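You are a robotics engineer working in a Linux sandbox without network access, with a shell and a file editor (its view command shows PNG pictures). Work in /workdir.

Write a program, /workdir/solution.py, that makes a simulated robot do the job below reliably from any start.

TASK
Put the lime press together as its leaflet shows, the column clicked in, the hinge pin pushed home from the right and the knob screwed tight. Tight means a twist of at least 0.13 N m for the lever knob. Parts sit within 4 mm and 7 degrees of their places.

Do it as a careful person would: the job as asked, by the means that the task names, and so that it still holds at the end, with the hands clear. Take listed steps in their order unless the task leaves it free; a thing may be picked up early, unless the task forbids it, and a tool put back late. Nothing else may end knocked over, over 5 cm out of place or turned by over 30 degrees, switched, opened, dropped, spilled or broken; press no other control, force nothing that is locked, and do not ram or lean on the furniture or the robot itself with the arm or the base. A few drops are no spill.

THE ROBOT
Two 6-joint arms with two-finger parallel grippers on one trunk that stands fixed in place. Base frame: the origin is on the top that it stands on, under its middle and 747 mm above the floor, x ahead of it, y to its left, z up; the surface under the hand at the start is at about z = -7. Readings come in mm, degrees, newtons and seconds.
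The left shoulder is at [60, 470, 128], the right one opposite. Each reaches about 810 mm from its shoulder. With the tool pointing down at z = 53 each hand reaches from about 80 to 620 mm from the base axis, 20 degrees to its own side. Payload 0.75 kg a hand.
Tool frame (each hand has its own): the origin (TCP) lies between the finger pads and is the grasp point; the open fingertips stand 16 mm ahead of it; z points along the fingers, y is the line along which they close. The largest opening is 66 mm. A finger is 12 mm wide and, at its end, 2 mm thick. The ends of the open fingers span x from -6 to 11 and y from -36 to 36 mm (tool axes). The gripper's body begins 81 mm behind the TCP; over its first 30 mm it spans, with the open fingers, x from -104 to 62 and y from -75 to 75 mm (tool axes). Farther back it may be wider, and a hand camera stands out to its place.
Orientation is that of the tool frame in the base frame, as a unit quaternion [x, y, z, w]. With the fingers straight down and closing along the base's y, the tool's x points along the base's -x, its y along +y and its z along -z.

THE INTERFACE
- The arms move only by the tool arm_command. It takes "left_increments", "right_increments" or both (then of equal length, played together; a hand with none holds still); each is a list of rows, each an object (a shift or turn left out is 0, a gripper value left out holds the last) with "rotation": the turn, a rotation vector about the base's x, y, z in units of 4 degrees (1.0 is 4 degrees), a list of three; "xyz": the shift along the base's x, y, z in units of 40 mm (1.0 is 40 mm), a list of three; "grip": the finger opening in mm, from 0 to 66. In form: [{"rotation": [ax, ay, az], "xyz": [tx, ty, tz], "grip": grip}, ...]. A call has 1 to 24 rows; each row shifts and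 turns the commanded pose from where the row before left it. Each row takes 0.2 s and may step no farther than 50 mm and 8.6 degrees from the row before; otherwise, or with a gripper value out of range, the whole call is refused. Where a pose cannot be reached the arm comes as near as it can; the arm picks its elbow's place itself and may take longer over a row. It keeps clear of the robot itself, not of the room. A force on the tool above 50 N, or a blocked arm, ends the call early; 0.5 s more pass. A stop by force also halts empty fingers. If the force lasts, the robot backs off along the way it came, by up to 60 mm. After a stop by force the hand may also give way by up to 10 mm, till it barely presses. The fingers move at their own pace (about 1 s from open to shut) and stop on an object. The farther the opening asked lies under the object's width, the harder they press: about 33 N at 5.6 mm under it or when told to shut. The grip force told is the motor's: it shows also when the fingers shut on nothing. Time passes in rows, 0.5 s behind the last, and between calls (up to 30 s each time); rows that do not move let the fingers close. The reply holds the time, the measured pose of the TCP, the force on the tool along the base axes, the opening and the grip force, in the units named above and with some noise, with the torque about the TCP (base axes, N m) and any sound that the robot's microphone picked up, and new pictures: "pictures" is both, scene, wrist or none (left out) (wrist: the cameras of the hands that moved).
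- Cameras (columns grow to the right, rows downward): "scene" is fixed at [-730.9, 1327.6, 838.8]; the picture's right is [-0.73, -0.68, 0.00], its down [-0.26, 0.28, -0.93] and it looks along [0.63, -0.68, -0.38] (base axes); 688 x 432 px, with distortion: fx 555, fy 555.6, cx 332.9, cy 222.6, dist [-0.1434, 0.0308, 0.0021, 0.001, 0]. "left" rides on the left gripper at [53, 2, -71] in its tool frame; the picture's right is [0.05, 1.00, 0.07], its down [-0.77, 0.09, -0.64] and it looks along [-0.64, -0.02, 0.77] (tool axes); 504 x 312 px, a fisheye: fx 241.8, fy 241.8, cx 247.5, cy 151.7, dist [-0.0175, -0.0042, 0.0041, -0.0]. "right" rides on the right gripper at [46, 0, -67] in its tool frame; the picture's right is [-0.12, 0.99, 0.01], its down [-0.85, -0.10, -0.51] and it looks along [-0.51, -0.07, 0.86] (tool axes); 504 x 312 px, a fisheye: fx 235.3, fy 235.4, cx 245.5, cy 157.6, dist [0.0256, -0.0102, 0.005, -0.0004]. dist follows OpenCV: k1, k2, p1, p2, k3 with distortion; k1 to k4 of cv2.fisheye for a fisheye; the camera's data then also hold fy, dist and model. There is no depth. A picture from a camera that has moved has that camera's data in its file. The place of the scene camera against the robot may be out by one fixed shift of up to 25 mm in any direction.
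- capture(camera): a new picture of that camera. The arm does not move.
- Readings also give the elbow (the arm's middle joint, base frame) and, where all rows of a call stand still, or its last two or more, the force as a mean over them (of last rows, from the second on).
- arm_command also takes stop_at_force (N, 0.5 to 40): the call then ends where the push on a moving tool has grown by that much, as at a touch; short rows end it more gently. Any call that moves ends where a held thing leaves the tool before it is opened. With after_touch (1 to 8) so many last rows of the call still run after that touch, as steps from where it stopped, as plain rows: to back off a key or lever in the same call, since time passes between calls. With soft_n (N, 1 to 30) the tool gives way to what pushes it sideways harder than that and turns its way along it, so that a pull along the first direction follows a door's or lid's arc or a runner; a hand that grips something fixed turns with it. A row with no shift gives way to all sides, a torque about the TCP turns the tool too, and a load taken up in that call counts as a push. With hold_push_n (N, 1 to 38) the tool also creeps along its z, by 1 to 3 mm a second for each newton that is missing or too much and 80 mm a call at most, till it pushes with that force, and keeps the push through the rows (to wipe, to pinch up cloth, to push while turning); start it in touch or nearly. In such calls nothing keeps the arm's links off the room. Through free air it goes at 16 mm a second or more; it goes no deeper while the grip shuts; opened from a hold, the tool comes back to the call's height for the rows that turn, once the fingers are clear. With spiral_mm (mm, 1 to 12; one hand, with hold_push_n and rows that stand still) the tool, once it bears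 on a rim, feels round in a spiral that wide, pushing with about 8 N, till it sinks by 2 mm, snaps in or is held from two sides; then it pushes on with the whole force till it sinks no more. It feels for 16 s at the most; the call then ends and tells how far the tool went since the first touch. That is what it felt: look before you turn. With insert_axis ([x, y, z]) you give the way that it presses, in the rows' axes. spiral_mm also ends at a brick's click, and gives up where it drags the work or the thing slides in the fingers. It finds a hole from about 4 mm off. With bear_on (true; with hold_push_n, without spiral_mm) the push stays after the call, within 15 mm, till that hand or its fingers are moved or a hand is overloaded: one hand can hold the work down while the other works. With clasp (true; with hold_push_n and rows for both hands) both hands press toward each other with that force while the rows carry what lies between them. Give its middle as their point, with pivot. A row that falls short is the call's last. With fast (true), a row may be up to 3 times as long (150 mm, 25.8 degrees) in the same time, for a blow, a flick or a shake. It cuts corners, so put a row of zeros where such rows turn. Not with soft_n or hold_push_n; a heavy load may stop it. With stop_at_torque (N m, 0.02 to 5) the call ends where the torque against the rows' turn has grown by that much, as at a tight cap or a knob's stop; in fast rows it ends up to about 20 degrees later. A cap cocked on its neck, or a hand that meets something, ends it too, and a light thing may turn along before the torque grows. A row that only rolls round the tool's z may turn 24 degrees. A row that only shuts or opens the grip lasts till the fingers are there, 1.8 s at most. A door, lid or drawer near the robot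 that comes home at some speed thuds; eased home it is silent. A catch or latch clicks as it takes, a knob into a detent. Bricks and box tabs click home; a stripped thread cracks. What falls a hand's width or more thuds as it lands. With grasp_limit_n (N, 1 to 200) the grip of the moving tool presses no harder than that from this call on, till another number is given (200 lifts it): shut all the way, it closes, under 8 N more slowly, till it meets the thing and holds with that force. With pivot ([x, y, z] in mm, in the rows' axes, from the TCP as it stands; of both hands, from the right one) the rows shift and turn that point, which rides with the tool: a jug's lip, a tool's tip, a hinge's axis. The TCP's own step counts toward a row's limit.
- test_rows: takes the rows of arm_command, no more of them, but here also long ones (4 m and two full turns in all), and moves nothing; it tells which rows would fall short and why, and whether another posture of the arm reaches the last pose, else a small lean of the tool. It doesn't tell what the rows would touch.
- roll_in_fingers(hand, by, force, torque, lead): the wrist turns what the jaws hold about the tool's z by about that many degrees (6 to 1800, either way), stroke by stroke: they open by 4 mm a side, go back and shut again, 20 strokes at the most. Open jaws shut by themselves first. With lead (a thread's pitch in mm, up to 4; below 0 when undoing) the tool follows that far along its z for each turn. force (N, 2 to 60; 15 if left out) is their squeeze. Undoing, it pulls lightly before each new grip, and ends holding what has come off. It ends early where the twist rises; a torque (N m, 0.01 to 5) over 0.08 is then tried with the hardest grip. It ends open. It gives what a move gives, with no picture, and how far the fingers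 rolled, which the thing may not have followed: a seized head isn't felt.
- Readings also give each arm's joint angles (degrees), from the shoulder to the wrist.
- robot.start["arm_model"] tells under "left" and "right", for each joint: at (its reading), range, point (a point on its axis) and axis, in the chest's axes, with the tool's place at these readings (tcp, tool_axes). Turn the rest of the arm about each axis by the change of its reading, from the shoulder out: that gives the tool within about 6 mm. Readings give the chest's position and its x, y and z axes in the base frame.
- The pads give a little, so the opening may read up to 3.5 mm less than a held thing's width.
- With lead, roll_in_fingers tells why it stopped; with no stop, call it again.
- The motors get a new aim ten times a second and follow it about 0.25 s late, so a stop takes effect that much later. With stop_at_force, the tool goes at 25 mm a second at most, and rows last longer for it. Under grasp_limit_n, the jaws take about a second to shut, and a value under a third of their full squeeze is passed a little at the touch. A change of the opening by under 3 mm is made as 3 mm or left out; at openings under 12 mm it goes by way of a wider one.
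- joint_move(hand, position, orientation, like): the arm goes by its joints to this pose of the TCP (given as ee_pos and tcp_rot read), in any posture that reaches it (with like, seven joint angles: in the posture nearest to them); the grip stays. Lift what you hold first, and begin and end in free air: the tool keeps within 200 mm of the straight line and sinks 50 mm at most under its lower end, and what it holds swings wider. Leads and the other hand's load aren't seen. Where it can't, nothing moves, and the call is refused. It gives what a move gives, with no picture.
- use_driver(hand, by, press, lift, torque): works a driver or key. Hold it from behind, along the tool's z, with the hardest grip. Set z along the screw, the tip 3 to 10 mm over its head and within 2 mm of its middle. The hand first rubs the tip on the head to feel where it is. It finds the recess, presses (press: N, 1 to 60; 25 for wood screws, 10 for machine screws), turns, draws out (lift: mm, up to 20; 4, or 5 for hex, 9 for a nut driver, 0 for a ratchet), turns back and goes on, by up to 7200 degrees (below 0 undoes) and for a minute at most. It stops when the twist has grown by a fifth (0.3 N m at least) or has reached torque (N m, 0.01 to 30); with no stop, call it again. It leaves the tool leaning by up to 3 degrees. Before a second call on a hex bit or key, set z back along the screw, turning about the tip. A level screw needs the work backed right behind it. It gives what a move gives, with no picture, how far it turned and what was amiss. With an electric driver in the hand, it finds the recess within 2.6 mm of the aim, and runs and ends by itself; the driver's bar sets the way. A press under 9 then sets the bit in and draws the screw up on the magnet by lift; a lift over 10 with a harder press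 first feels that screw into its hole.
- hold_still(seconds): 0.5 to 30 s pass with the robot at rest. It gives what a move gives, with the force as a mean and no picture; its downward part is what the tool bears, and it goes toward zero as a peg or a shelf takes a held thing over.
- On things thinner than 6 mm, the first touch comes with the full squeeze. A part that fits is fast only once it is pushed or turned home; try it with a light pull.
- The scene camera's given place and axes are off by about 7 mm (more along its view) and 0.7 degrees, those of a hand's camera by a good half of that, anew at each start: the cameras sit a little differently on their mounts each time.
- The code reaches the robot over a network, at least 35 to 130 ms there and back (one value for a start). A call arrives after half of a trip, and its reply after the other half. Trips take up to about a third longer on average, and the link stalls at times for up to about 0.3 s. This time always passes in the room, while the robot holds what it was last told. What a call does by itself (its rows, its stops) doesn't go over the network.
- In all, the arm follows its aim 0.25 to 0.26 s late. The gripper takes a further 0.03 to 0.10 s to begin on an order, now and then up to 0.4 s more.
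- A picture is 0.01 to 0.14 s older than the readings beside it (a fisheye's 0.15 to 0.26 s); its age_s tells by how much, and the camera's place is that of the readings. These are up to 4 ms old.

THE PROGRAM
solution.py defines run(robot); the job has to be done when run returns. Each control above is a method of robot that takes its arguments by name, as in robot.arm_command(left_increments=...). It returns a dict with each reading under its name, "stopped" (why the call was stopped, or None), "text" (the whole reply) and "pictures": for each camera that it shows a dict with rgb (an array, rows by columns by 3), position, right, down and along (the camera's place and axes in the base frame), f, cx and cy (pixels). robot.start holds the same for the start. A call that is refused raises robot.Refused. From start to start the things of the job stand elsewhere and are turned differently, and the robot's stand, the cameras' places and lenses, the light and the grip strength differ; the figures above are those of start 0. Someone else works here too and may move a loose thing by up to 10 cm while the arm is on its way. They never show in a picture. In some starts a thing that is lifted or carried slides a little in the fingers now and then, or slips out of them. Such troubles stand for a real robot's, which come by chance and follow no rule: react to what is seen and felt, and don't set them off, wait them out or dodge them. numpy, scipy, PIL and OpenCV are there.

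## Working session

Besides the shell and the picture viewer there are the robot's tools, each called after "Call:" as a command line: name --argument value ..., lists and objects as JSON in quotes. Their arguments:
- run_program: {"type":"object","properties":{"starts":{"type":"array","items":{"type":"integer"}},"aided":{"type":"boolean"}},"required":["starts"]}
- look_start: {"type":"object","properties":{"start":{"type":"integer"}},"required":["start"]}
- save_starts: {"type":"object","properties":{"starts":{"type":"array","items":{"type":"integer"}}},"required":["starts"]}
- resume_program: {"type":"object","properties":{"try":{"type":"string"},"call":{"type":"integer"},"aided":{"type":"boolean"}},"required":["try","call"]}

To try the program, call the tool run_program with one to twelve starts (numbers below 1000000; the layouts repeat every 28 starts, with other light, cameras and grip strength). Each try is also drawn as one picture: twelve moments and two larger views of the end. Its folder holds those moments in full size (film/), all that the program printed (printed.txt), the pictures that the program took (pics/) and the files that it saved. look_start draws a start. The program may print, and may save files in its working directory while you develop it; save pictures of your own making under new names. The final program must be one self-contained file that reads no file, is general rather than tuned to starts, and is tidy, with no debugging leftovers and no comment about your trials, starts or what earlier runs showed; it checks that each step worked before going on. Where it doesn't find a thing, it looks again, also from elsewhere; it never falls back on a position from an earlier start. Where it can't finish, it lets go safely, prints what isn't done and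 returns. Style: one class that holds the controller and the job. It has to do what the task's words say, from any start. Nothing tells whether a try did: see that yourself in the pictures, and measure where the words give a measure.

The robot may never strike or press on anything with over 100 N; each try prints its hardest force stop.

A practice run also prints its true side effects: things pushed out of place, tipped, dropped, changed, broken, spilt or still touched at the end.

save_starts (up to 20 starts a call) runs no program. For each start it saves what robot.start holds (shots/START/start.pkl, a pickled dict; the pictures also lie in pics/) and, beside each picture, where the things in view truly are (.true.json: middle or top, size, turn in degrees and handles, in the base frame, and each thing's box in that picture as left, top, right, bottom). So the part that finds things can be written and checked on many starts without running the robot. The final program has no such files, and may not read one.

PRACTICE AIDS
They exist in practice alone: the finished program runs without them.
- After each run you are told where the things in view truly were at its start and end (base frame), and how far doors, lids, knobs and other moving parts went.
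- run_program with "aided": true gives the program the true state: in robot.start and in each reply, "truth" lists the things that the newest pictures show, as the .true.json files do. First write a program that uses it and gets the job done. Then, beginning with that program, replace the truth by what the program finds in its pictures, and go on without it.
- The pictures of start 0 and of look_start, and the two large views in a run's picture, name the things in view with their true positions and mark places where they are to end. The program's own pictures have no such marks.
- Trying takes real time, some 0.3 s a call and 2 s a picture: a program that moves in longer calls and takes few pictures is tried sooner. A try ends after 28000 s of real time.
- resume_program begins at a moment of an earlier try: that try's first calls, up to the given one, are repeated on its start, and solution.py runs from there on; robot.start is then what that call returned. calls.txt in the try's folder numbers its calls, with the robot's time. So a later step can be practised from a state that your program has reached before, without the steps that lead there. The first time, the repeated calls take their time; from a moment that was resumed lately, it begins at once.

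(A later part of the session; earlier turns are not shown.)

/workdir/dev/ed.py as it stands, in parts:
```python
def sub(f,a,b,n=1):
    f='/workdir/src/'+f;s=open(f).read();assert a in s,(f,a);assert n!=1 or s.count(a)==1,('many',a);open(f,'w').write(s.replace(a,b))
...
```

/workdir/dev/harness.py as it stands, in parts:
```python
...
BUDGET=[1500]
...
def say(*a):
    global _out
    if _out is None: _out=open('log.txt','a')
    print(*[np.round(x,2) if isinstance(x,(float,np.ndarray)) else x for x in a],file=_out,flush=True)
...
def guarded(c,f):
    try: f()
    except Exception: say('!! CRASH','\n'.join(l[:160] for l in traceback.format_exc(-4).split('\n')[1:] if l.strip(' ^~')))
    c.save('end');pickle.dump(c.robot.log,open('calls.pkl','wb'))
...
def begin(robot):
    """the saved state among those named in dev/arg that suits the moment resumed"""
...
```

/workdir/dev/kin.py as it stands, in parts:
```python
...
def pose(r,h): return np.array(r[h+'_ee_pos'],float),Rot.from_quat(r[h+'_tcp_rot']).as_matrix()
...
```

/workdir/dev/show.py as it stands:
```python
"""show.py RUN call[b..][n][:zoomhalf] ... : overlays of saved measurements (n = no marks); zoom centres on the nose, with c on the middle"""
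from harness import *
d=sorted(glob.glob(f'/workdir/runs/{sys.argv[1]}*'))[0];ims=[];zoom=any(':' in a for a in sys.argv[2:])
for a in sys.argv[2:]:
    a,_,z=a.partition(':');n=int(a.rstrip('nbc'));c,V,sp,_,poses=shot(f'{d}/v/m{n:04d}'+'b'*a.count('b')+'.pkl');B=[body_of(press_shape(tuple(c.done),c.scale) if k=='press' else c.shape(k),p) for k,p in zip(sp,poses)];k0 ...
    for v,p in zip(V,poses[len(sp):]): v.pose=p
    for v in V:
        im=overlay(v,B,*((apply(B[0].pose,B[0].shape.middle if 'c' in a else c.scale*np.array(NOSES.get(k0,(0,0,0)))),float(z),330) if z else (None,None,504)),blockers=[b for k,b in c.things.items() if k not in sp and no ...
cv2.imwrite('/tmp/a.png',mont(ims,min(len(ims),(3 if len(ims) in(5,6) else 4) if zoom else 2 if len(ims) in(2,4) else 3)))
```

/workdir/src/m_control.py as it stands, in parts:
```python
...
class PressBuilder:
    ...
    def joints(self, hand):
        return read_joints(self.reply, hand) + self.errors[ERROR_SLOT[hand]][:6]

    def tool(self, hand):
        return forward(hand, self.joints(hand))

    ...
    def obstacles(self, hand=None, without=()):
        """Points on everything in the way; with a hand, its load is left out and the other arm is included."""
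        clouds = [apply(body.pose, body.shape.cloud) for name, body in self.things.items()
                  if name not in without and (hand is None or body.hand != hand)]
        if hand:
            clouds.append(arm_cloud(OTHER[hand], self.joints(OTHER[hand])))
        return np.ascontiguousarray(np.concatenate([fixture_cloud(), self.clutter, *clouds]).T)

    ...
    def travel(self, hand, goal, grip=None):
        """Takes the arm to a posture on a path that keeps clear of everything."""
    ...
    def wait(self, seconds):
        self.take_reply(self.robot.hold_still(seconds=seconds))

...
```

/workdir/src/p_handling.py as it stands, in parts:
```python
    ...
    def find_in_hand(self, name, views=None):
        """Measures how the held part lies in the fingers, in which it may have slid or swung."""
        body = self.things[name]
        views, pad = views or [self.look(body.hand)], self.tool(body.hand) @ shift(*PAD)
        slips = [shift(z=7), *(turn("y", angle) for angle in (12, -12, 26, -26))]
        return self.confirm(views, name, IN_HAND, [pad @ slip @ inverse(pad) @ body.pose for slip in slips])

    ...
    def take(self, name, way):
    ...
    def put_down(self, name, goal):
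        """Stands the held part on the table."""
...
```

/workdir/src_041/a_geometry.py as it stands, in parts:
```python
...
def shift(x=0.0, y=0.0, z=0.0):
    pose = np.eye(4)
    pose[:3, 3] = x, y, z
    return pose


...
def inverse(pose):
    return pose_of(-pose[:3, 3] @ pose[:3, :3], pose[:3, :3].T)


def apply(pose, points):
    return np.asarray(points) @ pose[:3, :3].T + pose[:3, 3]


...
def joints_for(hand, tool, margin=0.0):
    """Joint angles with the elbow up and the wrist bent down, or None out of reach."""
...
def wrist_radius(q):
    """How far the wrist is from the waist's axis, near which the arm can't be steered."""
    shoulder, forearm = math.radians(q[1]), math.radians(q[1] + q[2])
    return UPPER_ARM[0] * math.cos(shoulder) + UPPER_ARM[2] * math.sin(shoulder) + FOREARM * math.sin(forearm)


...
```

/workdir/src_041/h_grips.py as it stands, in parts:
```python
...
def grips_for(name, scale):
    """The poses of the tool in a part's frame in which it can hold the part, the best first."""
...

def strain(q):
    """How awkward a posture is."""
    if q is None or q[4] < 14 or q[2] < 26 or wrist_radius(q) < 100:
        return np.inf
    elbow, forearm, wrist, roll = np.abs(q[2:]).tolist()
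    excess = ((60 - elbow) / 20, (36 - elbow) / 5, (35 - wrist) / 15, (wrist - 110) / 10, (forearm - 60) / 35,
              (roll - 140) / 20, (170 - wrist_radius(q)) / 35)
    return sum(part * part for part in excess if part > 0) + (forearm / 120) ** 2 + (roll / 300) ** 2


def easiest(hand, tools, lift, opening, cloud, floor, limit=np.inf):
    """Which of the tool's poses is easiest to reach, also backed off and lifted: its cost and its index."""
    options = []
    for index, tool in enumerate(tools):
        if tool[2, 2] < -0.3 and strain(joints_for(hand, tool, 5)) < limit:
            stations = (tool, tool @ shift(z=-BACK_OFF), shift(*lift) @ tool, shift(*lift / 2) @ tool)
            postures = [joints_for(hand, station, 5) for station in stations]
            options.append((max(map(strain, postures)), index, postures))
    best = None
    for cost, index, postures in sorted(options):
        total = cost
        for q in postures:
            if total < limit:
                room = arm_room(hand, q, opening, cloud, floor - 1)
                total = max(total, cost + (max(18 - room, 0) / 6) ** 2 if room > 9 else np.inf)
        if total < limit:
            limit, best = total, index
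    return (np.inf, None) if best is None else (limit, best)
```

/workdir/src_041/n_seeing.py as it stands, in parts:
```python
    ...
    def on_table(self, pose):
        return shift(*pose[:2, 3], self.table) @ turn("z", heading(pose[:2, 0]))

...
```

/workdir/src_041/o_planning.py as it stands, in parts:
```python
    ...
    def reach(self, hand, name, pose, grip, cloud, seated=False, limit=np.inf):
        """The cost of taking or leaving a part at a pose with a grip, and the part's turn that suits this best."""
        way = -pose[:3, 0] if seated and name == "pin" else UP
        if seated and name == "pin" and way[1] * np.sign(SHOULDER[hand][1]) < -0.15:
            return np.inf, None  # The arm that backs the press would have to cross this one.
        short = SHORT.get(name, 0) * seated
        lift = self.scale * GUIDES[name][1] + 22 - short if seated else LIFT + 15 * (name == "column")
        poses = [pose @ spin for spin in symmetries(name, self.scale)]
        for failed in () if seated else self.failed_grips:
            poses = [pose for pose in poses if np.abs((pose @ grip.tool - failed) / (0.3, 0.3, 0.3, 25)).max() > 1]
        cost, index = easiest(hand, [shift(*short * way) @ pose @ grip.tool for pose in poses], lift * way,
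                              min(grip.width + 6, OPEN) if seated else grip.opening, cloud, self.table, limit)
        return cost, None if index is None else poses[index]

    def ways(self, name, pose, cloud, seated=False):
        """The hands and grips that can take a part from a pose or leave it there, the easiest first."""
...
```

View /workdir/runs/056_start33/film.png

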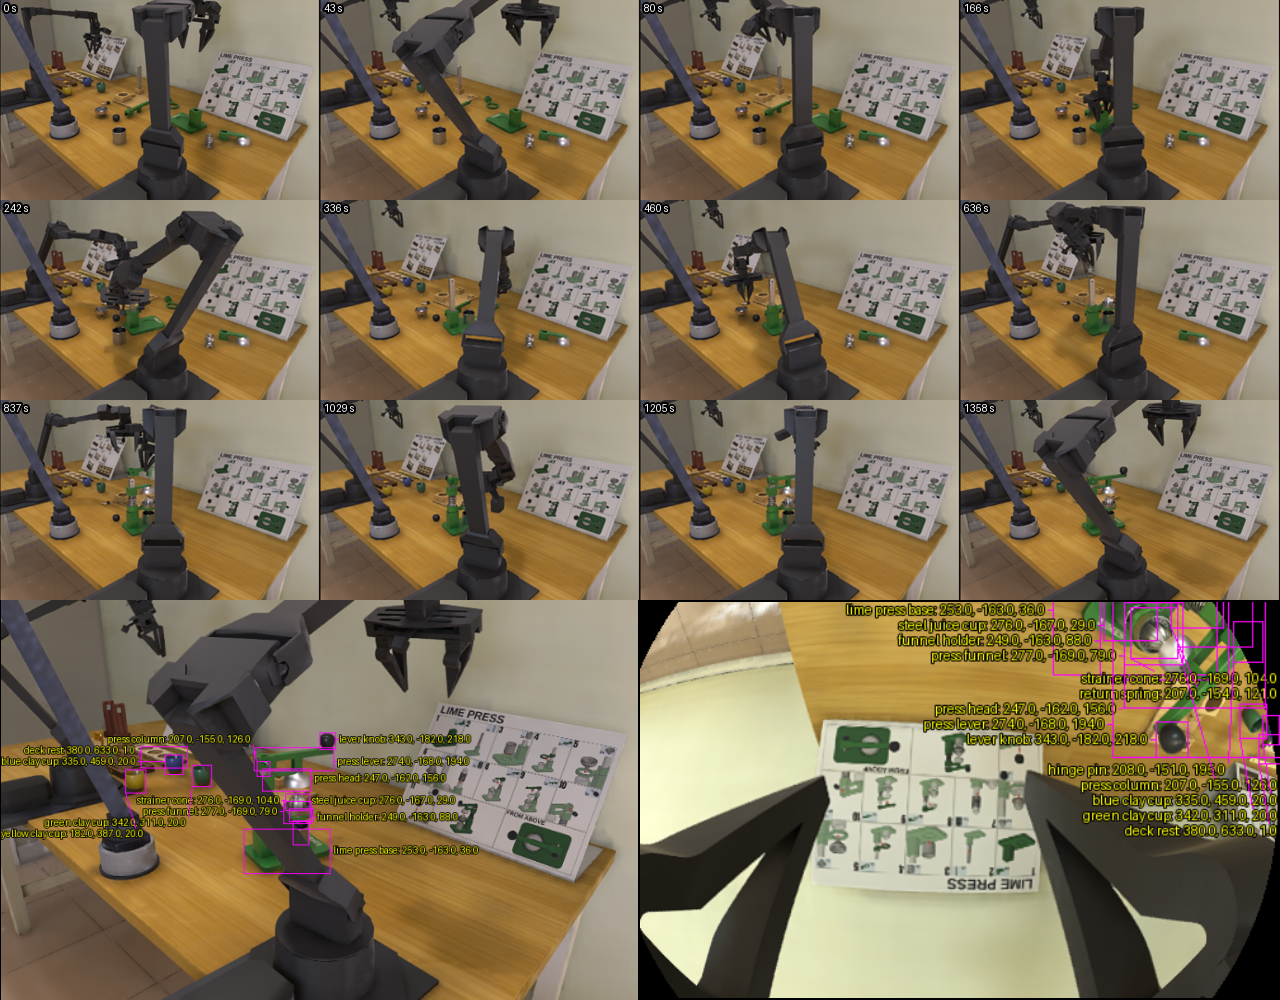

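```bash
cd /workdir/dev && cat > /tmp/e.py <<'EOF'
from ed import *
f='h_grips.py'
sub(f,'''def strain(q):
    """How awkward a posture is."""''','''def strain(q, heavy=False):
    """How awkward a posture is.  The shoulder can't lift a heavy part far out."""''')
sub(f,'(170 - wrist_radius(q)) / 35)','(170 - wrist_radius(q)) / 35, heavy * (wrist_radius(q) - 450) / 20)')
sub(f,'def easiest(hand, tools, lift, opening, cloud, floor, limit=np.inf):','def easiest(hand, tools, lift, opening, cloud, floor, limit=np.inf, heavy=False):')
sub(f,'options.append((max(map(strain, postures)), index, postures))','options.append((max(strain(q, heavy) for q in postures), index, postures))')
sub('o_planning.py','''        cost, index = easiest(hand, [shift(*short * way) @ pose @ grip.tool for pose in poses], lift * way,
                              min(grip.width + 6, OPEN) if seated else grip.opening, cloud, self.table, limit)''','''        tools = [shift(*short * way) @ pose @ grip.tool for pose in poses]
        opening = min(grip.width + 6, OPEN) if seated else grip.opening
        cost, index = easiest(hand, tools, lift * way, opening, cloud, self.table, limit, name == "head")''')
EOF
PYTHONPATH=. python3 /tmp/e.py; ls ../runs/045_start28/state_head*; H=400 ./lg 045_start28 | grep -A22 -m1 'grasp head'; cat t11.py; cat lifts.py | head -20
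```

```text
../runs/045_start28/state_head_512.pkl
../runs/045_start28/state_head_550.pkl
../runs/045_start28/state_head_625.pkl
../runs/045_start28/state_head_691.pkl
../runs/045_start28/state_head_756.pkl
../runs/045_start28/state_head_823.pkl
../runs/045_start28/state_head_taken_562.pkl
../runs/045_start28/state_head_taken_639.pkl
../runs/045_start28/state_head_taken_704.pkl
../runs/045_start28/state_head_taken_769.pkl
../runs/045_start28/state_head_taken_836.pkl
512 # grasp head right c0.1 [2 0 30 -176 0 39]
516 m2NO head s0.14/145 [2.9 .5 .9 -1 -1.2 -.3]
516 !! Trying again, as the head isn't where it was.
526 m1 press s0.61/736 [-.2 -.4 -.1 0 0 .3]
550 m1 head s0.66/360 [0 1.4 -.5 0 .4 .6]
550 # grasp head right c0.1 [2 0 30 -176 0 39]
553 m1 head s0.70/142 [.9 -.1 -.8 -.3 -1.1 -.5]
558 adv .8 n4 [1.4 -.4 -.2] r0.1 F [-4 -3 2]
559 grip 31.2 33.3
562 m3 head s0.67/170 [-.3 .3 1.4 -.2 -14.7 .2]
565 m7 head s0.59/161 [1.5 0 -.6 .1 -20.7 0]
570 m1 press s0.61/148 [.8 .1 .8 0 0 .4]
570 !! Trying again, as the right arm can't reach its place.
571 adv -5.7 n0 [1.3 3.8 -5.7] r20.7 F [-2 -6 -10]
575 m2 head s0.64/154 [.1 .1 1.7 .1 -15.8 -.2]
578 adv .2 n3 [.3 .1 -.3] r0.4 F [5 6 -1]
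582 adv 9.0 n4 [.8 .5 -8.9] r0.4 F [-7 -12 4]
588 m1 head s0.64/140 [.7 .4 -.3 -.2 .4 -.2]
598 m2 press s0.60/723 [-.6 -.1 -.8 0 0 -.4]
625 m1 head s0.68/323 [.3 0 .7 .1 .3 .1]
625 # grasp head left c0.2 [-2 0 30 0 155 0]
629 m1 head s0.74/164 [-.2 -1.5 -.7 .1 0 0]
635 adv -2.7 n5 [1 -.4 2.9] r0.2 F [-5 7 0]
from lib import *
for k in map(int,sys.argv[1:]):
    c,T=true_world(k);t=time.time();s=c.site_for_press();P=s.path[-1];o=f'{k} t{time.time()-t:.0f} {P[0,3]:.0f},{P[1,3]:.0f},{heading(P[:2,0]):.0f} n{len(s.path)} c{s.cost:.0f} '
    for n in s.blocking:
        m=c.move_aside(n,P,s.path);o+=f'[{n}:{m.hand[0]}{m.cost:.0f}]' if m else f'[{n} NONE]'
        if m: c.things[n].pose=m.goal
    c.things['base'].pose=P
    for n in SEATS:
        cl=c.obstacles(without=[n]);W=c.ways(n,c.things[n].pose,cl);m=c.best_move(n,W,c.seat(n),cl,True,c.fitting_cost(n,P,None)+DETOUR[n]+1);o+=f' {n[:3]}:'
        if not m:
            a=c.move_aside(n,P);o+=f'({a.hand[0]}{a.cost:.0f})' if a else ''
            if a: m=c.best_move(n,c.ways(n,a.goal,cl),c.seat(n),cl,True)
        o+=f'{m.hand[0]}{m.cost:.0f}' if m else f'NONE({len(W)})';c.things[n].pose=c.seat(n)
    print(o,f'T{time.time()-t:.0f}',flush=True)
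from harness import *
import re
R={}
for d in sorted(glob.glob('/workdir/runs/04[0-9]*')+glob.glob('/workdir/runs/0[5-9]*')):
    if not os.path.exists(d+'/calls.pkl') or not os.path.exists(d+'/log.txt'): continue
    L={n:(k,kw,r) for n,k,kw,r in pickle.load(open(d+'/calls.pkl','rb'))};name=None
    for l in open(d+'/log.txt'):
        w=l.split()
        if '# grasp' in l: name,h=w[3],w[4]
        if len(w)>1 and w[1]=='grip' and name and name!='base':
            n=int(w[0])
            if n+1 in L and h+'_increments' in L[n+1][1]:
                up=sum(r['xyz'][2]*40 for r in L[n+1][1][h+'_increments']);a,b=read_tool(L[n][2],h),read_tool(L[n+1][2],h);q=read_joints(L[n][2],h)
                if up>30: R.setdefault(name,[]).append((round(wrist_radius(q)),round(norm(a[:2,3]-SHOULDER[h][:2])),h[0],round(up-b[2,3]+a[2,3]),round(L[n+1][2][h+'_force'][2])))
            name=None
for k,v in R.items(): print(k,' '.join(f'{h}{a}/{b}:{c},F{f}' for a,b,h,c,f in sorted(v)[-9:]))
```

```bash
cd /workdir; cat > solution.py <<'EOF'
import sys; sys.path.insert(0,'/workdir/dev')
from harness import *
def run(robot):
    BUDGET[0]=150;c=begin(robot)
    def f():
        for P in (((0,0,9),29.5,(0,180),25,0),((54,0,30),18,(0,180),20,0),((30,0,29),18,(0,180),20,0)):
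            lib.PINCHES['head']=[P];lib.grips_for.cache_clear();say(P,len(grips_for('head',c.scale)))
            W=c.ways('head',c.things['head'].pose,c.obstacles(without=['head']))
            if not W: continue
            w=W[0];g=c.things['head'].pose;c.take('head',w);c.wait(5);c.find_in_hand('head');say('r',wrist_radius(c.joints(w.hand)),c.robot.truth['head'])
            c.put_down('head',c.on_table(g))
    guarded(c,f)
EOF
echo "045_start28/state_head_550.pkl" > dev/arg; cd dev; python3 show.py 045_start28 516 553
```

```text
(no output)
```

View /tmp/a.png

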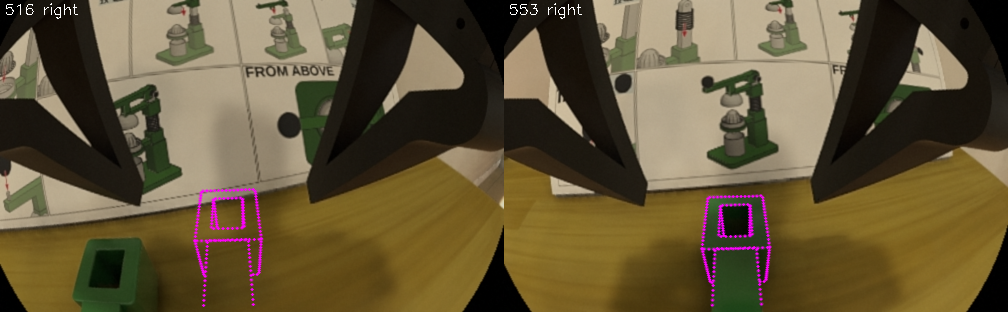

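Call:
resume_program --try "045_start28" --call 550 --aided true

```text
start 28: the program ran to its end; ended at 852 s after 83 calls; force stops 0; side effects: none; picture: runs/057_start28/film.png
truly, at the start (base frame, mm): lime press base middle [247.0, -92.0, 38.0], turned -75.0 degrees; steel juice cup middle [512.0, -79.0, 19.0], turned 71.0 degrees; funnel holder middle [301.0, -384.0, 6.0], turned -107.0 degrees; press funnel middle [502.0, 65.0, 12.0], turned -128.0 degrees; strainer cone middle [376.0, -2.0, 11.0], turned -55.0 degrees; return spring middle [328.0, -288.0, 16.0], turned 102.0 degrees; press head middle [474.0, -242.0, 9.0], turned -104.0 degrees; press lever middle [638.0, 182.0, 18.0], turned 17.0 degrees; hinge pin middle [355.0, 202.0, 12.0], turned 65.0 degrees; press column middle [451.0, 203.0, 90.0], turned 75.0 degrees; lever knob middle [209.0, 163.0, 8.0], turned -103.0 degrees; press parts rack middle [369.0, 181.0, 13.0], turned -105.0 degrees; lime press leaflet middle [664.0, -245.0, 131.0], turned -89.0 degrees; green clay cup middle [352.0, 447.0, 18.0], turned -132.0 degrees
truly, at the end (base frame, mm): lime press base middle [165.0, -6.0, 38.0], turned -43.0 degrees; steel juice cup middle [147.0, -24.0, 30.0], turned 116.0 degrees; funnel holder middle [169.0, -3.0, 95.0], turned -43.0 degrees; press funnel middle [148.0, -25.0, 84.0], turned -116.0 degrees; strainer cone middle [148.0, -25.0, 112.0], turned -9.0 degrees; return spring middle [200.0, 31.0, 133.0], turned -145.0 degrees; press head middle [446.0, -192.0, 9.0], turned -91.0 degrees; press lever middle [638.0, 182.0, 18.0], turned 17.0 degrees; hinge pin middle [353.0, 204.0, 12.0], turned 66.0 degrees; press column middle [201.0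, 32.0, 138.0], turned -43.0 degrees; lever knob middle [209.0, 163.0, 8.0], turned -103.0 degrees; lime press leaflet middle [678.0, -244.0, 131.0], turned -90.0 degrees; green clay cup middle [352.0, 447.0, 18.0], turned -132.0 degrees; yellow clay cup middle [305.0, 555.0, 18.0], turned -98.0 degrees; press parts rack middle [369.0, 183.0, 13.0], turned -104.0 degrees; blue clay cup middle [386.0, 574.0, 18.0], turned -68.0 degrees
```

```bash
cd /workdir/dev; ./lg 057 | grep -v adv
```

```text
from 045_start28/state_head_550.pkl .49
((0, 0, 9), 29.5, (0, 180), 25, 0) 53
550 # grasp head right c1.7 [2 0 19 -176 0 39]
553 m1 head s0.69/154 [1 -.3 -.8 -.4 -1.4 -.7]
561 grip 31.2 32.6
564 m5 head s0.68/159 [.1 .5 1 0 -14.1 .2]
567 m1 head s0.70/159 [0 0 0 0 -.3 .1]
r 456.44 {'name': 'press head', 'centre': [446.0, -190.0, 23.0], 'size': [59.0, 127.0, 33.0], 'yaw': -97.0, 'tilt': 13, 'foot_top_z': [-8.0, 55.0]}
570 m7 head s0.62/160 [1 -.1 -.5 0 -24.1 -.1]
587 m1 head s0.63/125 [-.4 -.5 -3.1 1.1 1.7 0]
((54, 0, 30), 18, (0, 180), 20, 0) 31
587 # grasp head right c0.1 [57 0 41 -177 0 31]
590 m1 head s0.72/171 [-.9 -.2 -3 -1 .2 -.6]
598 grip 18.7 33.4
601 m1 head s0.65/166 [.1 0 .7 -.1 3.1 .1]
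604 m1 head s0.66/166 [0 0 -.1 0 .2 0]
r 435.72 {'name': 'press head', 'centre': [445.0, -188.0, 35.0], 'size': [59.0, 127.0, 33.0], 'yaw': -96.0, 'tilt': 6, 'foot_top_z': [12.0, 58.0]}
607 m1 head s0.63/155 [0 0 .3 0 4.8 0]
621 m1 head s0.69/154 [.1 -.2 -.5 0 .8 -.3]
((30, 0, 29), 18, (0, 180), 20, 0) 22
621 # grasp head right c0.1 [32 0 40 -177 0 31]
624 m1 head s0.72/143 [.6 -.1 -1.1 -.1 -.3 .1]
632 grip 18.7 32.8
633 STOPPED stopped in row 3 (right hand): the held thing left the tool; the commanded pose is now the measured one
!! CRASH File "SRC", line 1312, in glide
 if self.nudge(hand, stepped(here, share * step), 14):
 File "SRC", line 1300, in nudge
 return self.command(hand, paced(hand, [start, start + change], pace))
 File "SRC", line 1252, in command
 self.take_reply(self.robot.arm_command(**{hand + "_increments": rows}, **options))
 File "SRC", line 1244, in take_reply
 raise RuntimeError(f"the {name} has slipped out of the fingers")
RuntimeError: the head has slipped out of the fingers
== end call 633 t 852.0 cpu 3
```

```bash
cd /workdir; cat > solution.py <<'EOF'
import sys; sys.path.insert(0,'/workdir/dev')
from harness import *
def run(robot):
    BUDGET[0]=170;c=begin(robot)
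    def f():
        for P in (((48,0,27),18,(0,180),20,0),((43,0,26),18,(0,180),20,0),((61,0,30),18,(0,180),10,0)):
            lib.PINCHES['head']=[P];lib.grips_for.cache_clear();say(P,len(grips_for('head',c.scale)))
            W=c.ways('head',c.things['head'].pose,c.obstacles(without=['head']))
            if not W: continue
            w=W[0];g=c.things['head'].pose;c.take('head',w);T=c.tool(w.hand)
            say('pad',apply(inverse(c.things['head'].grip),PAD)/c.scale,'tilt',c.robot.truth['head'].get('tilt'))
            for d in ((-60,40,120),(0,0,10)):
                c.travel(w.hand,joints_for(w.hand,shift(*d)@T));c.find_in_hand('head');say('nose up',np.degrees(c.things['head'].pose[2,0]),'tilt',c.robot.truth['head'].get('tilt'))
            c.put_down('head',c.on_table(g))
    guarded(c,f)
EOF
```

```text
(no output)
```

Call:
resume_program --try "045_start28" --call 550 --aided true

```text
start 28: the program ran to its end; ended at 845 s after 87 calls; force stops 0; side effects: none; picture: runs/058_start28/film.png
truly, at the start (base frame, mm): lime press base middle [247.0, -92.0, 38.0], turned -75.0 degrees; steel juice cup middle [512.0, -79.0, 19.0], turned 71.0 degrees; funnel holder middle [301.0, -384.0, 6.0], turned -107.0 degrees; press funnel middle [502.0, 65.0, 12.0], turned -128.0 degrees; strainer cone middle [376.0, -2.0, 11.0], turned -55.0 degrees; return spring middle [328.0, -288.0, 16.0], turned 102.0 degrees; press head middle [474.0, -242.0, 9.0], turned -104.0 degrees; press lever middle [638.0, 182.0, 18.0], turned 17.0 degrees; hinge pin middle [355.0, 202.0, 12.0], turned 65.0 degrees; press column middle [451.0, 203.0, 90.0], turned 75.0 degrees; lever knob middle [209.0, 163.0, 8.0], turned -103.0 degrees; press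 parts rack middle [369.0, 181.0, 13.0], turned -105.0 degrees; lime press leaflet middle [664.0, -245.0, 131.0], turned -89.0 degrees; green clay cup middle [352.0, 447.0, 18.0], turned -132.0 degrees
truly, at the end (base frame, mm): lime press base middle [165.0, -6.0, 38.0], turned -43.0 degrees; steel juice cup middle [147.0, -24.0, 30.0], turned 116.0 degrees; funnel holder middle [169.0, -3.0, 95.0], turned -43.0 degrees; press funnel middle [148.0, -25.0, 84.0], turned -116.0 degrees; strainer cone middle [148.0, -25.0, 112.0], turned -9.0 degrees; return spring middle [200.0, 31.0, 133.0], turned -145.0 degrees; press head middle [423.0, -180.0, 9.0], turned -100.0 degrees; press lever middle [638.0, 182.0, 18.0], turned 17.0 degrees; hinge pin middle [353.0, 204.0, 12.0], turned 66.0 degrees; press column middle [201.0, 32.0, 138.0], turned -43.0 degrees; lever knob middle [209.0, 163.0, 8.0], turned -103.0 degrees; lime press leaflet middle [664.0, -245.0, 131.0], turned -89.0 degrees; green clay cup middle [352.0, 447.0, 18.0], turned -132.0 degrees; press parts rack middle [369.0, 183.0, 13.0], turned -104.0 degrees; yellow clay cup middle [305.0, 555.0, 18.0], turned -98.0 degrees; blue clay cup middle [386.0, 574.0, 18.0], turned -68.0 degrees
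```

```bash
cd /workdir/dev; ./lg $(ls ../runs | tail -1) | grep -v adv
```

```text
from 045_start28/state_head_550.pkl .6
((48, 0, 27), 18, (0, 180), 20, 0) 38
550 # grasp head right c0.1 [51 0 38 -177 0 31]
553 m1 head s0.71/172 [.3 0 .1 .1 .3 -.4]
560 grip 18.7 33.4
563 m1 head s0.64/172 [-.1 .3 -.2 -.1 -.2 .1]
pad [46.96 .01 26.61] tilt 1
566 m1 head s0.68/172 [0 0 -.1 0 -.1 0]
nose up 2.75 tilt 3
569 m1 head s0.65/171 [.1 0 0 0 .1 0]
nose up 1.61 tilt 1
571 m1 head s0.66/171 [0 0 0 0 0 0]
586 m1 head s0.71/175 [-.4 0 -.6 .2 1.2 .1]
((43, 0, 26), 18, (0, 180), 20, 0) 41
586 # grasp head right c0.1 [46 0 37 -177 0 31]
589 m1 head s0.70/177 [.1 -.1 .1 .1 -.1 0]
596 grip 18.7 33.0
599 m1 head s0.66/170 [-.1 .1 -.1 .1 -.1 0]
pad [43.17 .01 26.01] tilt 2
602 m1 head s0.70/170 [0 0 0 0 0 0]
nose up 2.62 tilt 3
605 m1 head s0.67/170 [0 0 0 0 .1 0]
nose up 1.3 tilt 0
607 m1 head s0.66/170 [0 0 0 0 0 0]
621 m1 head s0.71/165 [.2 .2 -.5 .2 .9 .2]
((61, 0, 30), 18, (0, 180), 10, 0) 28
621 # grasp head right c0.0 [63 0 42 -179 0 16]
624 m1 head s0.71/168 [-.4 -.2 -.1 0 -.1 0]
633 grip 18.7 33.5
636 m4 head s0.66/156 [-.4 .1 .2 -.1 16.8 -.1]
pad [61.44 .05 30.64] tilt 18
637 STOPPED stopped in row 4 (right hand): the held thing left the tool; the commanded pose is now the measured one
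!! CRASH File "solution.py", line 13, in f
 c.travel(w.hand,joints_for(w.hand,shift(*d)@T));c.find_in_hand('head');say('nose up',np.degrees(c.things['head'].pose[2,0]),'tilt',c.robot.truth['head'].get
 File "SRC", line 1287, in travel
 stopped = self.command(hand, paced(hand, aims, 36 if load else 47) + aims[-1:], grip)
 File "SRC", line 1252, in command
 self.take_reply(self.robot.arm_command(**{hand + "_increments": rows}, **options))
 File "SRC", line 1244, in take_reply
 raise RuntimeError(f"the {name} has slipped out of the fingers")
RuntimeError: the head has slipped out of the fingers
== end call 637 t 845.3 cpu 3
```

```bash
cd /workdir && ls && wc -l src/*.py && cat src/h_grips.py
```

```text
dev
pics
runs
shots
solution.py
src
src_040
src_041
start0
   206 src/a_geometry.py
   139 src/b_solids.py
   192 src/c_parts.py
   133 src/d_fit.py
   138 src/e_calibrate.py
   127 src/f_search.py
   156 src/g_paths.py
    75 src/h_grips.py
   190 src/m_control.py
   130 src/n_seeing.py
   138 src/o_planning.py
   531 src/p_handling.py
   151 src/q_job.py
  2306 total


# ---------------------------------------------------------------- ways to hold the parts

PAD, TIP = np.array([2.5, 0, 10]), np.array([2.5, 0, 16])
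BACK_OFF = 45.0
# A grip with this demerit serves only to shift a part on the table.
SHIFT_ONLY = 6.0
# The spot between the pads, the width there, the headings and the best tilt of the tool, and the grip's demerit.
PINCHES = {
    "base": [((0, 0, 56), 40.9, (90, 270), 0, 0), ((0, 0, 56), 35, (0, 180), 0, 0)],
    "column": [((0, 0, 90), 14, (0,), 45, 0), ((0, 0, 125), 14, (0,), 35, 1), ((0, 0, 105), 20, (90,), 40, 2)],
    "cup": [((0, 0, 34), 51, (0,), 20, 0)],
    "holder": [((0, 0, 18), 29.5, (0, 180), 45, 0), ((0, 0, 21), 35.2, (90, 270), 45, 1.5),
               ((32, 0, 9), 17.8, (0, 180), 20, SHIFT_ONLY),
               *((apply(shift(BOWL_X) @ turn("z", way), (0, 29.4, 9)), 9, (way, way + 180), 20, SHIFT_ONLY)
                 for way in range(-180, 1, 45))],
    "funnel": [((0, 0, 34), 58.8, (0,), 10, 0), *(((0, y, 37), 1.9, (0,), 5, 1) for y in (-28.45, 28.45))],
    "cone": [((0, 0, 10), 36.4, (0,), 15, 0)],
    "spring": [((0, 0, 31), 30.8, (0,), 30, 0)],
    "head": [((0, 0, 19), 29.5, (0, 180), 25, 0), ((34, 0, 30), 18, (0, 180), 20, 3),
             ((BOWL_X, 0, 10), 55.2, (45, 135, 225, 315), 20, SHIFT_ONLY)],
    "lever": [((x, 0, 31), 14.8, (0, 180), 30, abs(x - 50) / 30) for x in (36, 55, 76, 100, 125)],
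    "pin": [((-7, 0, 9.3), 17.6, (0,), 0, 0), ((-7, 0, 9.3), 17.6, (180,), 0, 2),
            *(((x, 0, 10), 5.8, (0, 180), 0, SHIFT_ONLY) for x in (10, 22)),
            ((9.15, 0, 10), 45.7, (90, 270), 0, 2 * SHIFT_ONLY)],
    "knob": [((-2.5, 0, 16.5), 31.2, (0,), 0, 0)],
}


@functools.cache
def grips_for(name, scale):
    """The poses of the tool in a part's frame in which it can hold the part, the best first."""
    cloud, grips = part_shape(name, scale).cloud.T, []
    for spot, width, headings, best, demerit in PINCHES[name]:
        opening = min(scale * width + 9, 66)
        cells = cells_of(arm_cells(round(opening)).corners[:10].reshape(-1, 2, 4, 3))
        for way, tilt in itertools.product(headings, range(-180, 180, 10)):
            tool = shift(*scale * np.array(spot)) @ turn("z", way) @ turn("y", -best - tilt) @ DOWN @ shift(*-PAD)
            room = gaps(cells, tool[None], cloud, -np.inf)
            if room[:6].min() > 1.5 and room[6:].min() > 7:
                slant = SHIFT_ONLY if tilt and name == "knob" else min((tilt / 18) ** 2, SHIFT_ONLY)
                grips.append(Record(tool=tool, width=scale * width, opening=opening,
                                    cost=demerit + slant + abs(tilt) / 100))
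    return sorted(grips, key=lambda grip: grip.cost)


def strain(q, heavy=False):
    """How awkward a posture is.  The shoulder can't lift a heavy part far out."""
    if q is None or q[4] < 14 or q[2] < 26 or wrist_radius(q) < 100:
        return np.inf
    elbow, forearm, wrist, roll = np.abs(q[2:]).tolist()
    excess = ((60 - elbow) / 20, (36 - elbow) / 5, (35 - wrist) / 15, (wrist - 110) / 10, (forearm - 60) / 35,
              (roll - 140) / 20, (170 - wrist_radius(q)) / 35, heavy * (wrist_radius(q) - 450) / 20)
    return sum(part * part for part in excess if part > 0) + (forearm / 120) ** 2 + (roll / 300) ** 2


def easiest(hand, tools, lift, opening, cloud, floor, limit=np.inf, heavy=False):
    """Which of the tool's poses is easiest to reach, also backed off and lifted: its cost and its index."""
    options = []
    for index, tool in enumerate(tools):
        if tool[2, 2] < -0.3 and strain(joints_for(hand, tool, 5)) < limit:
            stations = (tool, tool @ shift(z=-BACK_OFF), shift(*lift) @ tool, shift(*lift / 2) @ tool)
            postures = [joints_for(hand, station, 5) for station in stations]
            options.append((max(strain(q, heavy) for q in postures), index, postures))
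    best = None
    for cost, index, postures in sorted(options):
        total = cost
        for q in postures:
            if total < limit:
                room = arm_room(hand, q, opening, cloud, floor - 1)
                total = max(total, cost + (max(18 - room, 0) / 6) ** 2 if room > 9 else np.inf)
        if total < limit:
            limit, best = total, index
    return (np.inf, None) if best is None else (limit, best)
```

```bash
cd /workdir && cat src/q_job.py && cat dev/whole.py dev/harness.py
```

```text
    # ------------------------------------------------------------ the job

    def shift_part(self, name, move):
        if not move:
            raise RuntimeError(f"no hand can move the {name}")
        self.take(name, move)
        self.put_down(name, move.goal)

    def fetch(self, name):
        """Takes a part with a grip that suits its seat, if need be after standing it elsewhere."""
        base = self.things["base"].pose
        limit = self.fitting_cost(name, base, None) + DETOUR[name] + 1
        for _ in range(3):
            cloud = self.obstacles(without=[name])
            move = self.best_move(name, self.ways(name, self.things[name].pose, cloud), self.seat(name), cloud, True)
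            aside = None if move and (move.cost < limit or self.in_line(name)) else self.move_aside(name, base)
            if move and not (aside and aside.cost + aside.onward + DETOUR[name] < move.cost):
                self.take(name, move)
                self.things[name].spin = move.spin
                return move
            self.shift_part(name, aside)
        raise RuntimeError(f"no grip brings the {name} to its seat")

    def explore(self):
        """Finds all the parts, with another survey from other places while one is missing."""
        for swing in (0, 6, -6):
            views = self.survey(swing)
            self.calibrate_on(views)
            self.find_surroundings(views)
            self.find_small_parts(views, [name for name in SEATS if name not in self.things])
            missing = [name for name in ("base", "rack", *SEATS) if name not in self.things]
            if not missing:
                return
        raise RuntimeError("can't find the " + ", the ".join(missing))

    def persist(self, name, step, *arguments):
        """Does a step with a part.  After a mishap it takes stock and tries again."""
        for attempt in range(ATTEMPTS):
            try:
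                if attempt:
                    self.take_stock(name)
                return step(*arguments)
            except RuntimeError as trouble:
                if attempt == ATTEMPTS - 1:
                    raise
                print(f"Trying again, as {trouble}.")

    def take_stock(self, name):
        """Gets the hands clear, and finds out where the press and this part are."""
        if self.things[name].hand:
            self.set_down(name)
        for hand in HANDS:
            self.travel(hand, raised(hand, self.joints(hand), 60))
            self.travel(hand, PARKED[hand], OPEN)
        if not self.confirm(self.press_views(HANDS), "press", ON_TABLE):
            self.find_again("base")
            for part in self.done:
                self.things[part].pose = self.things["base"].pose @ self.in_press(part)
        if name != "base":
            views = self.in_line(name) and self.close_views(name)
            if not (views and self.find_guide(name, views) and self.find_on_guide(name, views, BEYOND_DOUBT)):
                self.find_again(name)

    def set_down(self, name):
        """Lets a held part go where it stays by itself; else draws it off the press and stands it on the table."""
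        if name == "base" or self.threaded(name):
            self.let_go(self.things[name].hand)
            return
        if self.in_line(name):
            self.withdraw(name, self.depth(name) + 22, 6)
        other = OTHER[self.things[name].hand]
        self.travel(other, PARKED[other])
        move = self.move_aside(name, self.things["base"].pose)
        if not move:
            raise RuntimeError(f"there is no place for the {name}")
        self.put_down(name, move.goal)

    def place_base(self):
        """Slides the base to where both arms can work on it, after clearing its way."""
        site = self.site_for_press()
        if self.on_brink("pin"):
            site.blocking = ["pin", *(name for name in site.blocking if name != "pin")]
        for name in site.blocking:
            self.persist(name, self.clear_away, name, site.path)
        self.slide_base(site.path)

    def on_brink(self, name):
        """Whether a part lies at the rack's edge, where the least jolt may set it rolling."""
        body = self.things[name]
        place = flat(apply(body.pose, [body.shape.core]))
        return under(self.things["rack"], place, 8)[0] and not under(self.things["rack"], place, -8)[0]

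    def clear_away(self, name, path):
        self.shift_part(name, self.move_aside(name, path[-1], path))

    def fit_part(self, name):
        body = self.things[name]
        if not (name == "pin" and self.threaded(name) and self.off_seat(name)[0] < 0.62 * self.depth(name)):
            self.fetch(name)
        hand = body.hand
        if not self.threaded(name):
            self.line_up(name)
            if name in LEDGES:
                self.enter(name)
        if name == "pin":
            if hand:
                self.start_pin()
                self.back_press(OTHER[hand])
                self.drive_pin()
                self.let_go(hand)
            self.pinch_pin()
        elif name == "knob":
            self.feed(name, 0, 1.5, 3.5)
            self.screw_knob(hand)
            self.straighten_lever(hand)
            self.let_go(hand)
            self.inspect(name, hand)
        else:
            self.lower(name)
            if name == "column":
                self.click_column()
            self.let_go(hand)
            if name != "column":
                self.inspect(name, hand)
        self.done.append(name)
        self.adopt("press", self.things["base"].pose)

    def build(self):
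        try:
            self.explore()
            self.persist("base", self.place_base)
            for name in SEATS:
                self.persist(name, self.fit_part, name)
            print("The lime press is put together.")
        except (RuntimeError, self.robot.Refused) as trouble:
            print(f"Giving up, as {trouble}.  Not fitted:", ", ".join(name for name in SEATS if name not in self.done))
        self.clear_hands()

    def clear_hands(self):
        for hand in HANDS:
            try:
                for name in [name for name, body in self.things.items() if body.hand == hand]:
                    self.set_down(name)
                self.travel(hand, PARKED[hand])
            except (RuntimeError, self.robot.Refused) as trouble:
                print(f"The {hand} hand isn't clear, as {trouble}.")


def run(robot):
    PressBuilder(robot).build()
import sys; sys.path.insert(0,'/workdir/dev')
from harness import *
def run(robot):
    c=Dev(robot);guarded(c,c.build)
"""Development wrapper: counts calls, logs them, saves states and fits."""
import lib,traceback
from lib import *
BUDGET=[1500]
class Spy:
    def __init__(s,r,n=0): s.r=r;s.start=r.start;s.Refused=r.Refused;s.n=n;s.log=[];s.truth={}
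    def __getattr__(s,k):
        def f(**kw):
            if len(s.log)>=BUDGET[0] or os.path.exists('/workdir/dev/STOP'): raise KeyError('budget')
            rep=getattr(s.r,k)(**kw);s.n+=1;s.log.append((s.n,k,kw,{a:b for a,b in rep.items() if a not in('pictures','text') and (a!='truth' or k=='capture')}))
            for t in rep.get('truth') or []: s.truth[NAMES.get(t['name'],t['name'])]=t
            if rep.get('stopped'): say(s.n,'STOPPED',rep['stopped'])
            if rep.get('heard'): say(s.n,'HEARD',rep['heard'])
            return rep
        return f
_out=None
def say(*a):
    global _out
    if _out is None: _out=open('log.txt','a')
    print(*[np.round(x,2) if isinstance(x,(float,np.ndarray)) else x for x in a],file=_out,flush=True)
def raw(v): return Record(**{**{k:x for k,x in vars(v).items() if k not in('image','clear')},'rgb':os.getcwd()+f'/v/{v.n}.png'})
class Dev(PressBuilder):
    def __init__(s,robot,state=None):
        if robot: os.makedirs('v',exist_ok=True);lib.print=lambda *a:(say(s.robot.n,'!!',*a))
        if state is None: super().__init__(Spy(robot))
        else: s.restore(pickle.load(open(state,'rb')) if isinstance(state,str) else state);s.robot=Spy(robot,s.n) if robot else None;s.reply=robot.start if robot else s.last
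    def state(s):
        d={k:x for k,x in vars(s).items() if k not in('robot','reply','things','shots','fitted','quiet')}
        d['things']={n:Record(**{**vars(b),'shape':None}) for n,b in s.things.items()};d['n']=s.robot.n;d['truth']=s.robot.truth;d['last']={a:b for a,b in s.reply.items() if a not in('pictures','truth')};return pickle.loads(pickle.dumps(d))
    def restore(s,d):
        s.failed_grips=[];s.posts=[];s.clicked="column" in d["done"];vars(s).update(d)
        for n,b in s.things.items(): b.shape=s.shape(n)
    def save(s,tag): pickle.dump(s.state(),open(f'state_{tag}.pkl','wb'));say('==',tag,'call',s.robot.n,'t',s.reply['time'],'cpu',round(time.process_time()))
    def look(s,h):
        v=super().look(h);v.n=s.robot.n;cv2.imwrite(f'v/{v.n}.png',v.rgb[...,::-1]);pickle.dump(raw(v),open(f'v/{v.n}.pkl','wb'));return v
    def measure(s,views,spreads,*a,**k):
        keep=lib.fit;got=[];lib.fit=lambda *x:got.extend(keep(*x))
        try: B=super().measure(views,spreads,*a,**k)
        finally: lib.fit=keep
        if s.robot:
            s.shots.append((views,spreads,a,B,got))
            if not s.quiet: s.note(s.state(),*s.shots.pop())
        return B
    shots=[];quiet=False
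    def note(s,st,views,spreads,a,B,got,tag=''):
        f=f'v/m{s.robot.n:04d}'
        while os.path.exists(f+'.pkl'): f+='b'
        pickle.dump((st,[raw(v) for v in views],spreads,a,[b.pose for b in B]+[v.pose for v in got]),open(f+'.pkl','wb'))
        ch=lambda n,b:to_six(inverse(b.about)@b.pose@inverse(st['things']['base' if n=='press' else n].pose)@b.about).round(1)
        say(s.robot.n,'m'+tag,*[f'{n} s{b.support:.2f}/{b.seen:.0f} {ch(n,b)}' for n,b in zip(spreads,B)])
    def confirm(s,views,name,*a,**k):
        if not s.robot: return super().confirm(views,name,*a,**k)
        st=s.state();s.quiet=True;s.shots=[]
        try: r=super().confirm(views,name,*a,**k)
        finally: s.quiet=False
        P=s.things['base' if name=='press' else name].pose
        s.note(st,*max(s.shots,key=lambda x:x[3][0].support+np.allclose(x[3][0].pose,P)),str(len(s.shots))+('' if r else 'NO'));s.shots=[];return r
    def advance(s,hand,goal,*a,**k):
        n=s.robot.n;r=super().advance(hand,goal,*a,**k);e=step_between(s.tool(hand),goal);say(s.robot.n,f'adv {r:.1f} n{s.robot.n-n}',e[:3].round(1),f'r{norm(e[3:]):.1f} F',np.round(s.reply[hand+'_force']).astype(int));return r
    def set_grip(s,hand,*a,**k):
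        r=super().set_grip(hand,*a,**k);a[0]<1 and say(s.robot.n,'grip',s.opening(hand),s.reply[hand+'_gripper_force']);return r
    def explore(s):
        super().explore();say('scale',s.scale,'table',s.table,*[f'{n[:3]}{b.support*100:.0f}' for n,b in s.things.items()]);s.save('survey')
    def site_for_press(s):
        r=super().site_for_press();say('site',r.path[-1][:2,3],heading(r.path[-1][:2,0]),r.blocking,len(r.path),r.cost);return r
    def grasp(s,n,w):
        say(s.robot.n,'# grasp',n,w.hand,f'c{w.cost:.1f}',to_six(w.grip.tool).round());s.save(f'{s.robot.n}');super().grasp(n,w)
    def fit_part(s,n): s.save(f'{n}_{s.robot.n}');super().fit_part(n);say(s.robot.n,'## fitted',n,s.robot.n)
    def line_up(s,n): s.save(f'{n}_taken_{s.robot.n}');super().line_up(n);s.save(f'{n}_lined_{s.robot.n}')
    def take_stock(s,n): s.save(f'stock_{s.robot.n}');super().take_stock(n)
    def drive_pin(s):
        h=s.things['pin'].hand;o=OTHER[h];k=len(s.robot.log);way=s.way_in('pin');f=s.reply;B=s.things['base'].pose
        say(s.robot.n,'drive',np.array(s.off_seat('pin')),'lever',(step_between(B@s.in_press('pin'),s.seat('pin'))[:3]@B[:3,:3]).round(1))
        try: super().drive_pin()
        finally:
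            R=[r for n,_,kw,r in s.robot.log[k:]];w=lambda r,a:(np.array(r[a+'_ee_pos'])-f[a+'_ee_pos'])@way
            say(s.robot.n,'drove',*[f"{w(r,h)-w(r,o):.0f}/{-way@r[h+'_force']:.0f},{way@r[o+'_force']:.0f}" for r in R[:-10][::-max(3,len(R)//12)][::-1]],f'b{w(R[-2],o):.0f}')
    def stroke(s,*a): r=super().stroke(*a);say(s.robot.n,'stroke',np.array(r));return r
def guarded(c,f):
    try: f()
    except Exception: say('!! CRASH','\n'.join(l[:160] for l in traceback.format_exc(-4).split('\n')[1:] if l.strip(' ^~')))
    c.save('end');pickle.dump(c.robot.log,open('calls.pkl','wb'))
def view(v,e):
    if isinstance(v,str): v=pickle.load(open(v,'rb'))
    if isinstance(v.rgb,str): v.rgb=cv2.imread(v.rgb)[...,::-1].copy()
    return prepare(v,e)
def shot(path):
    st,V,spreads,a,poses=pickle.load(open(path,'rb'));c=Dev(None,st);return c,[view(v,c.errors) for v in V],spreads,a,poses
def survey_views(run):
    d=f'/workdir/runs/{run}';c=Dev(None,d+'/state_survey.pkl');N=sorted(int(os.path.basename(f)[:-4]) for f in glob.glob(d+'/v/[0-9]*.pkl'))
    return c,[view(f'{d}/v/{n}.pkl',c.errors) for n in N if n<=c.n][-17:]
def begin(robot):
    """the saved state among those named in dev/arg that suits the moment resumed"""
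    best=None
    for pat in open('/workdir/dev/arg').read().split():
        for f in glob.glob('/workdir/runs/'+pat):
            x=pickle.load(open(f,'rb'));st=x if isinstance(x,dict) else x[0]
            e=sum(norm(np.subtract(st['last'][h+'_ee_pos'],robot.start[h+'_ee_pos'])) for h in HANDS)+abs(st['last']['time']-robot.start['time'])/50-len(f)/1e4
            if best is None or e<best[0]: best=e,f,x,st
    e,f,x,st=best;BUDGET[0]=min(BUDGET[0],400);c=Dev(robot,st);c.robot.truth=st['truth'];say('from',f[14:],e)
    if not isinstance(x,dict):
        for k,p in zip(x[2],x[4]): c.adopt(k,p)
    return c
```

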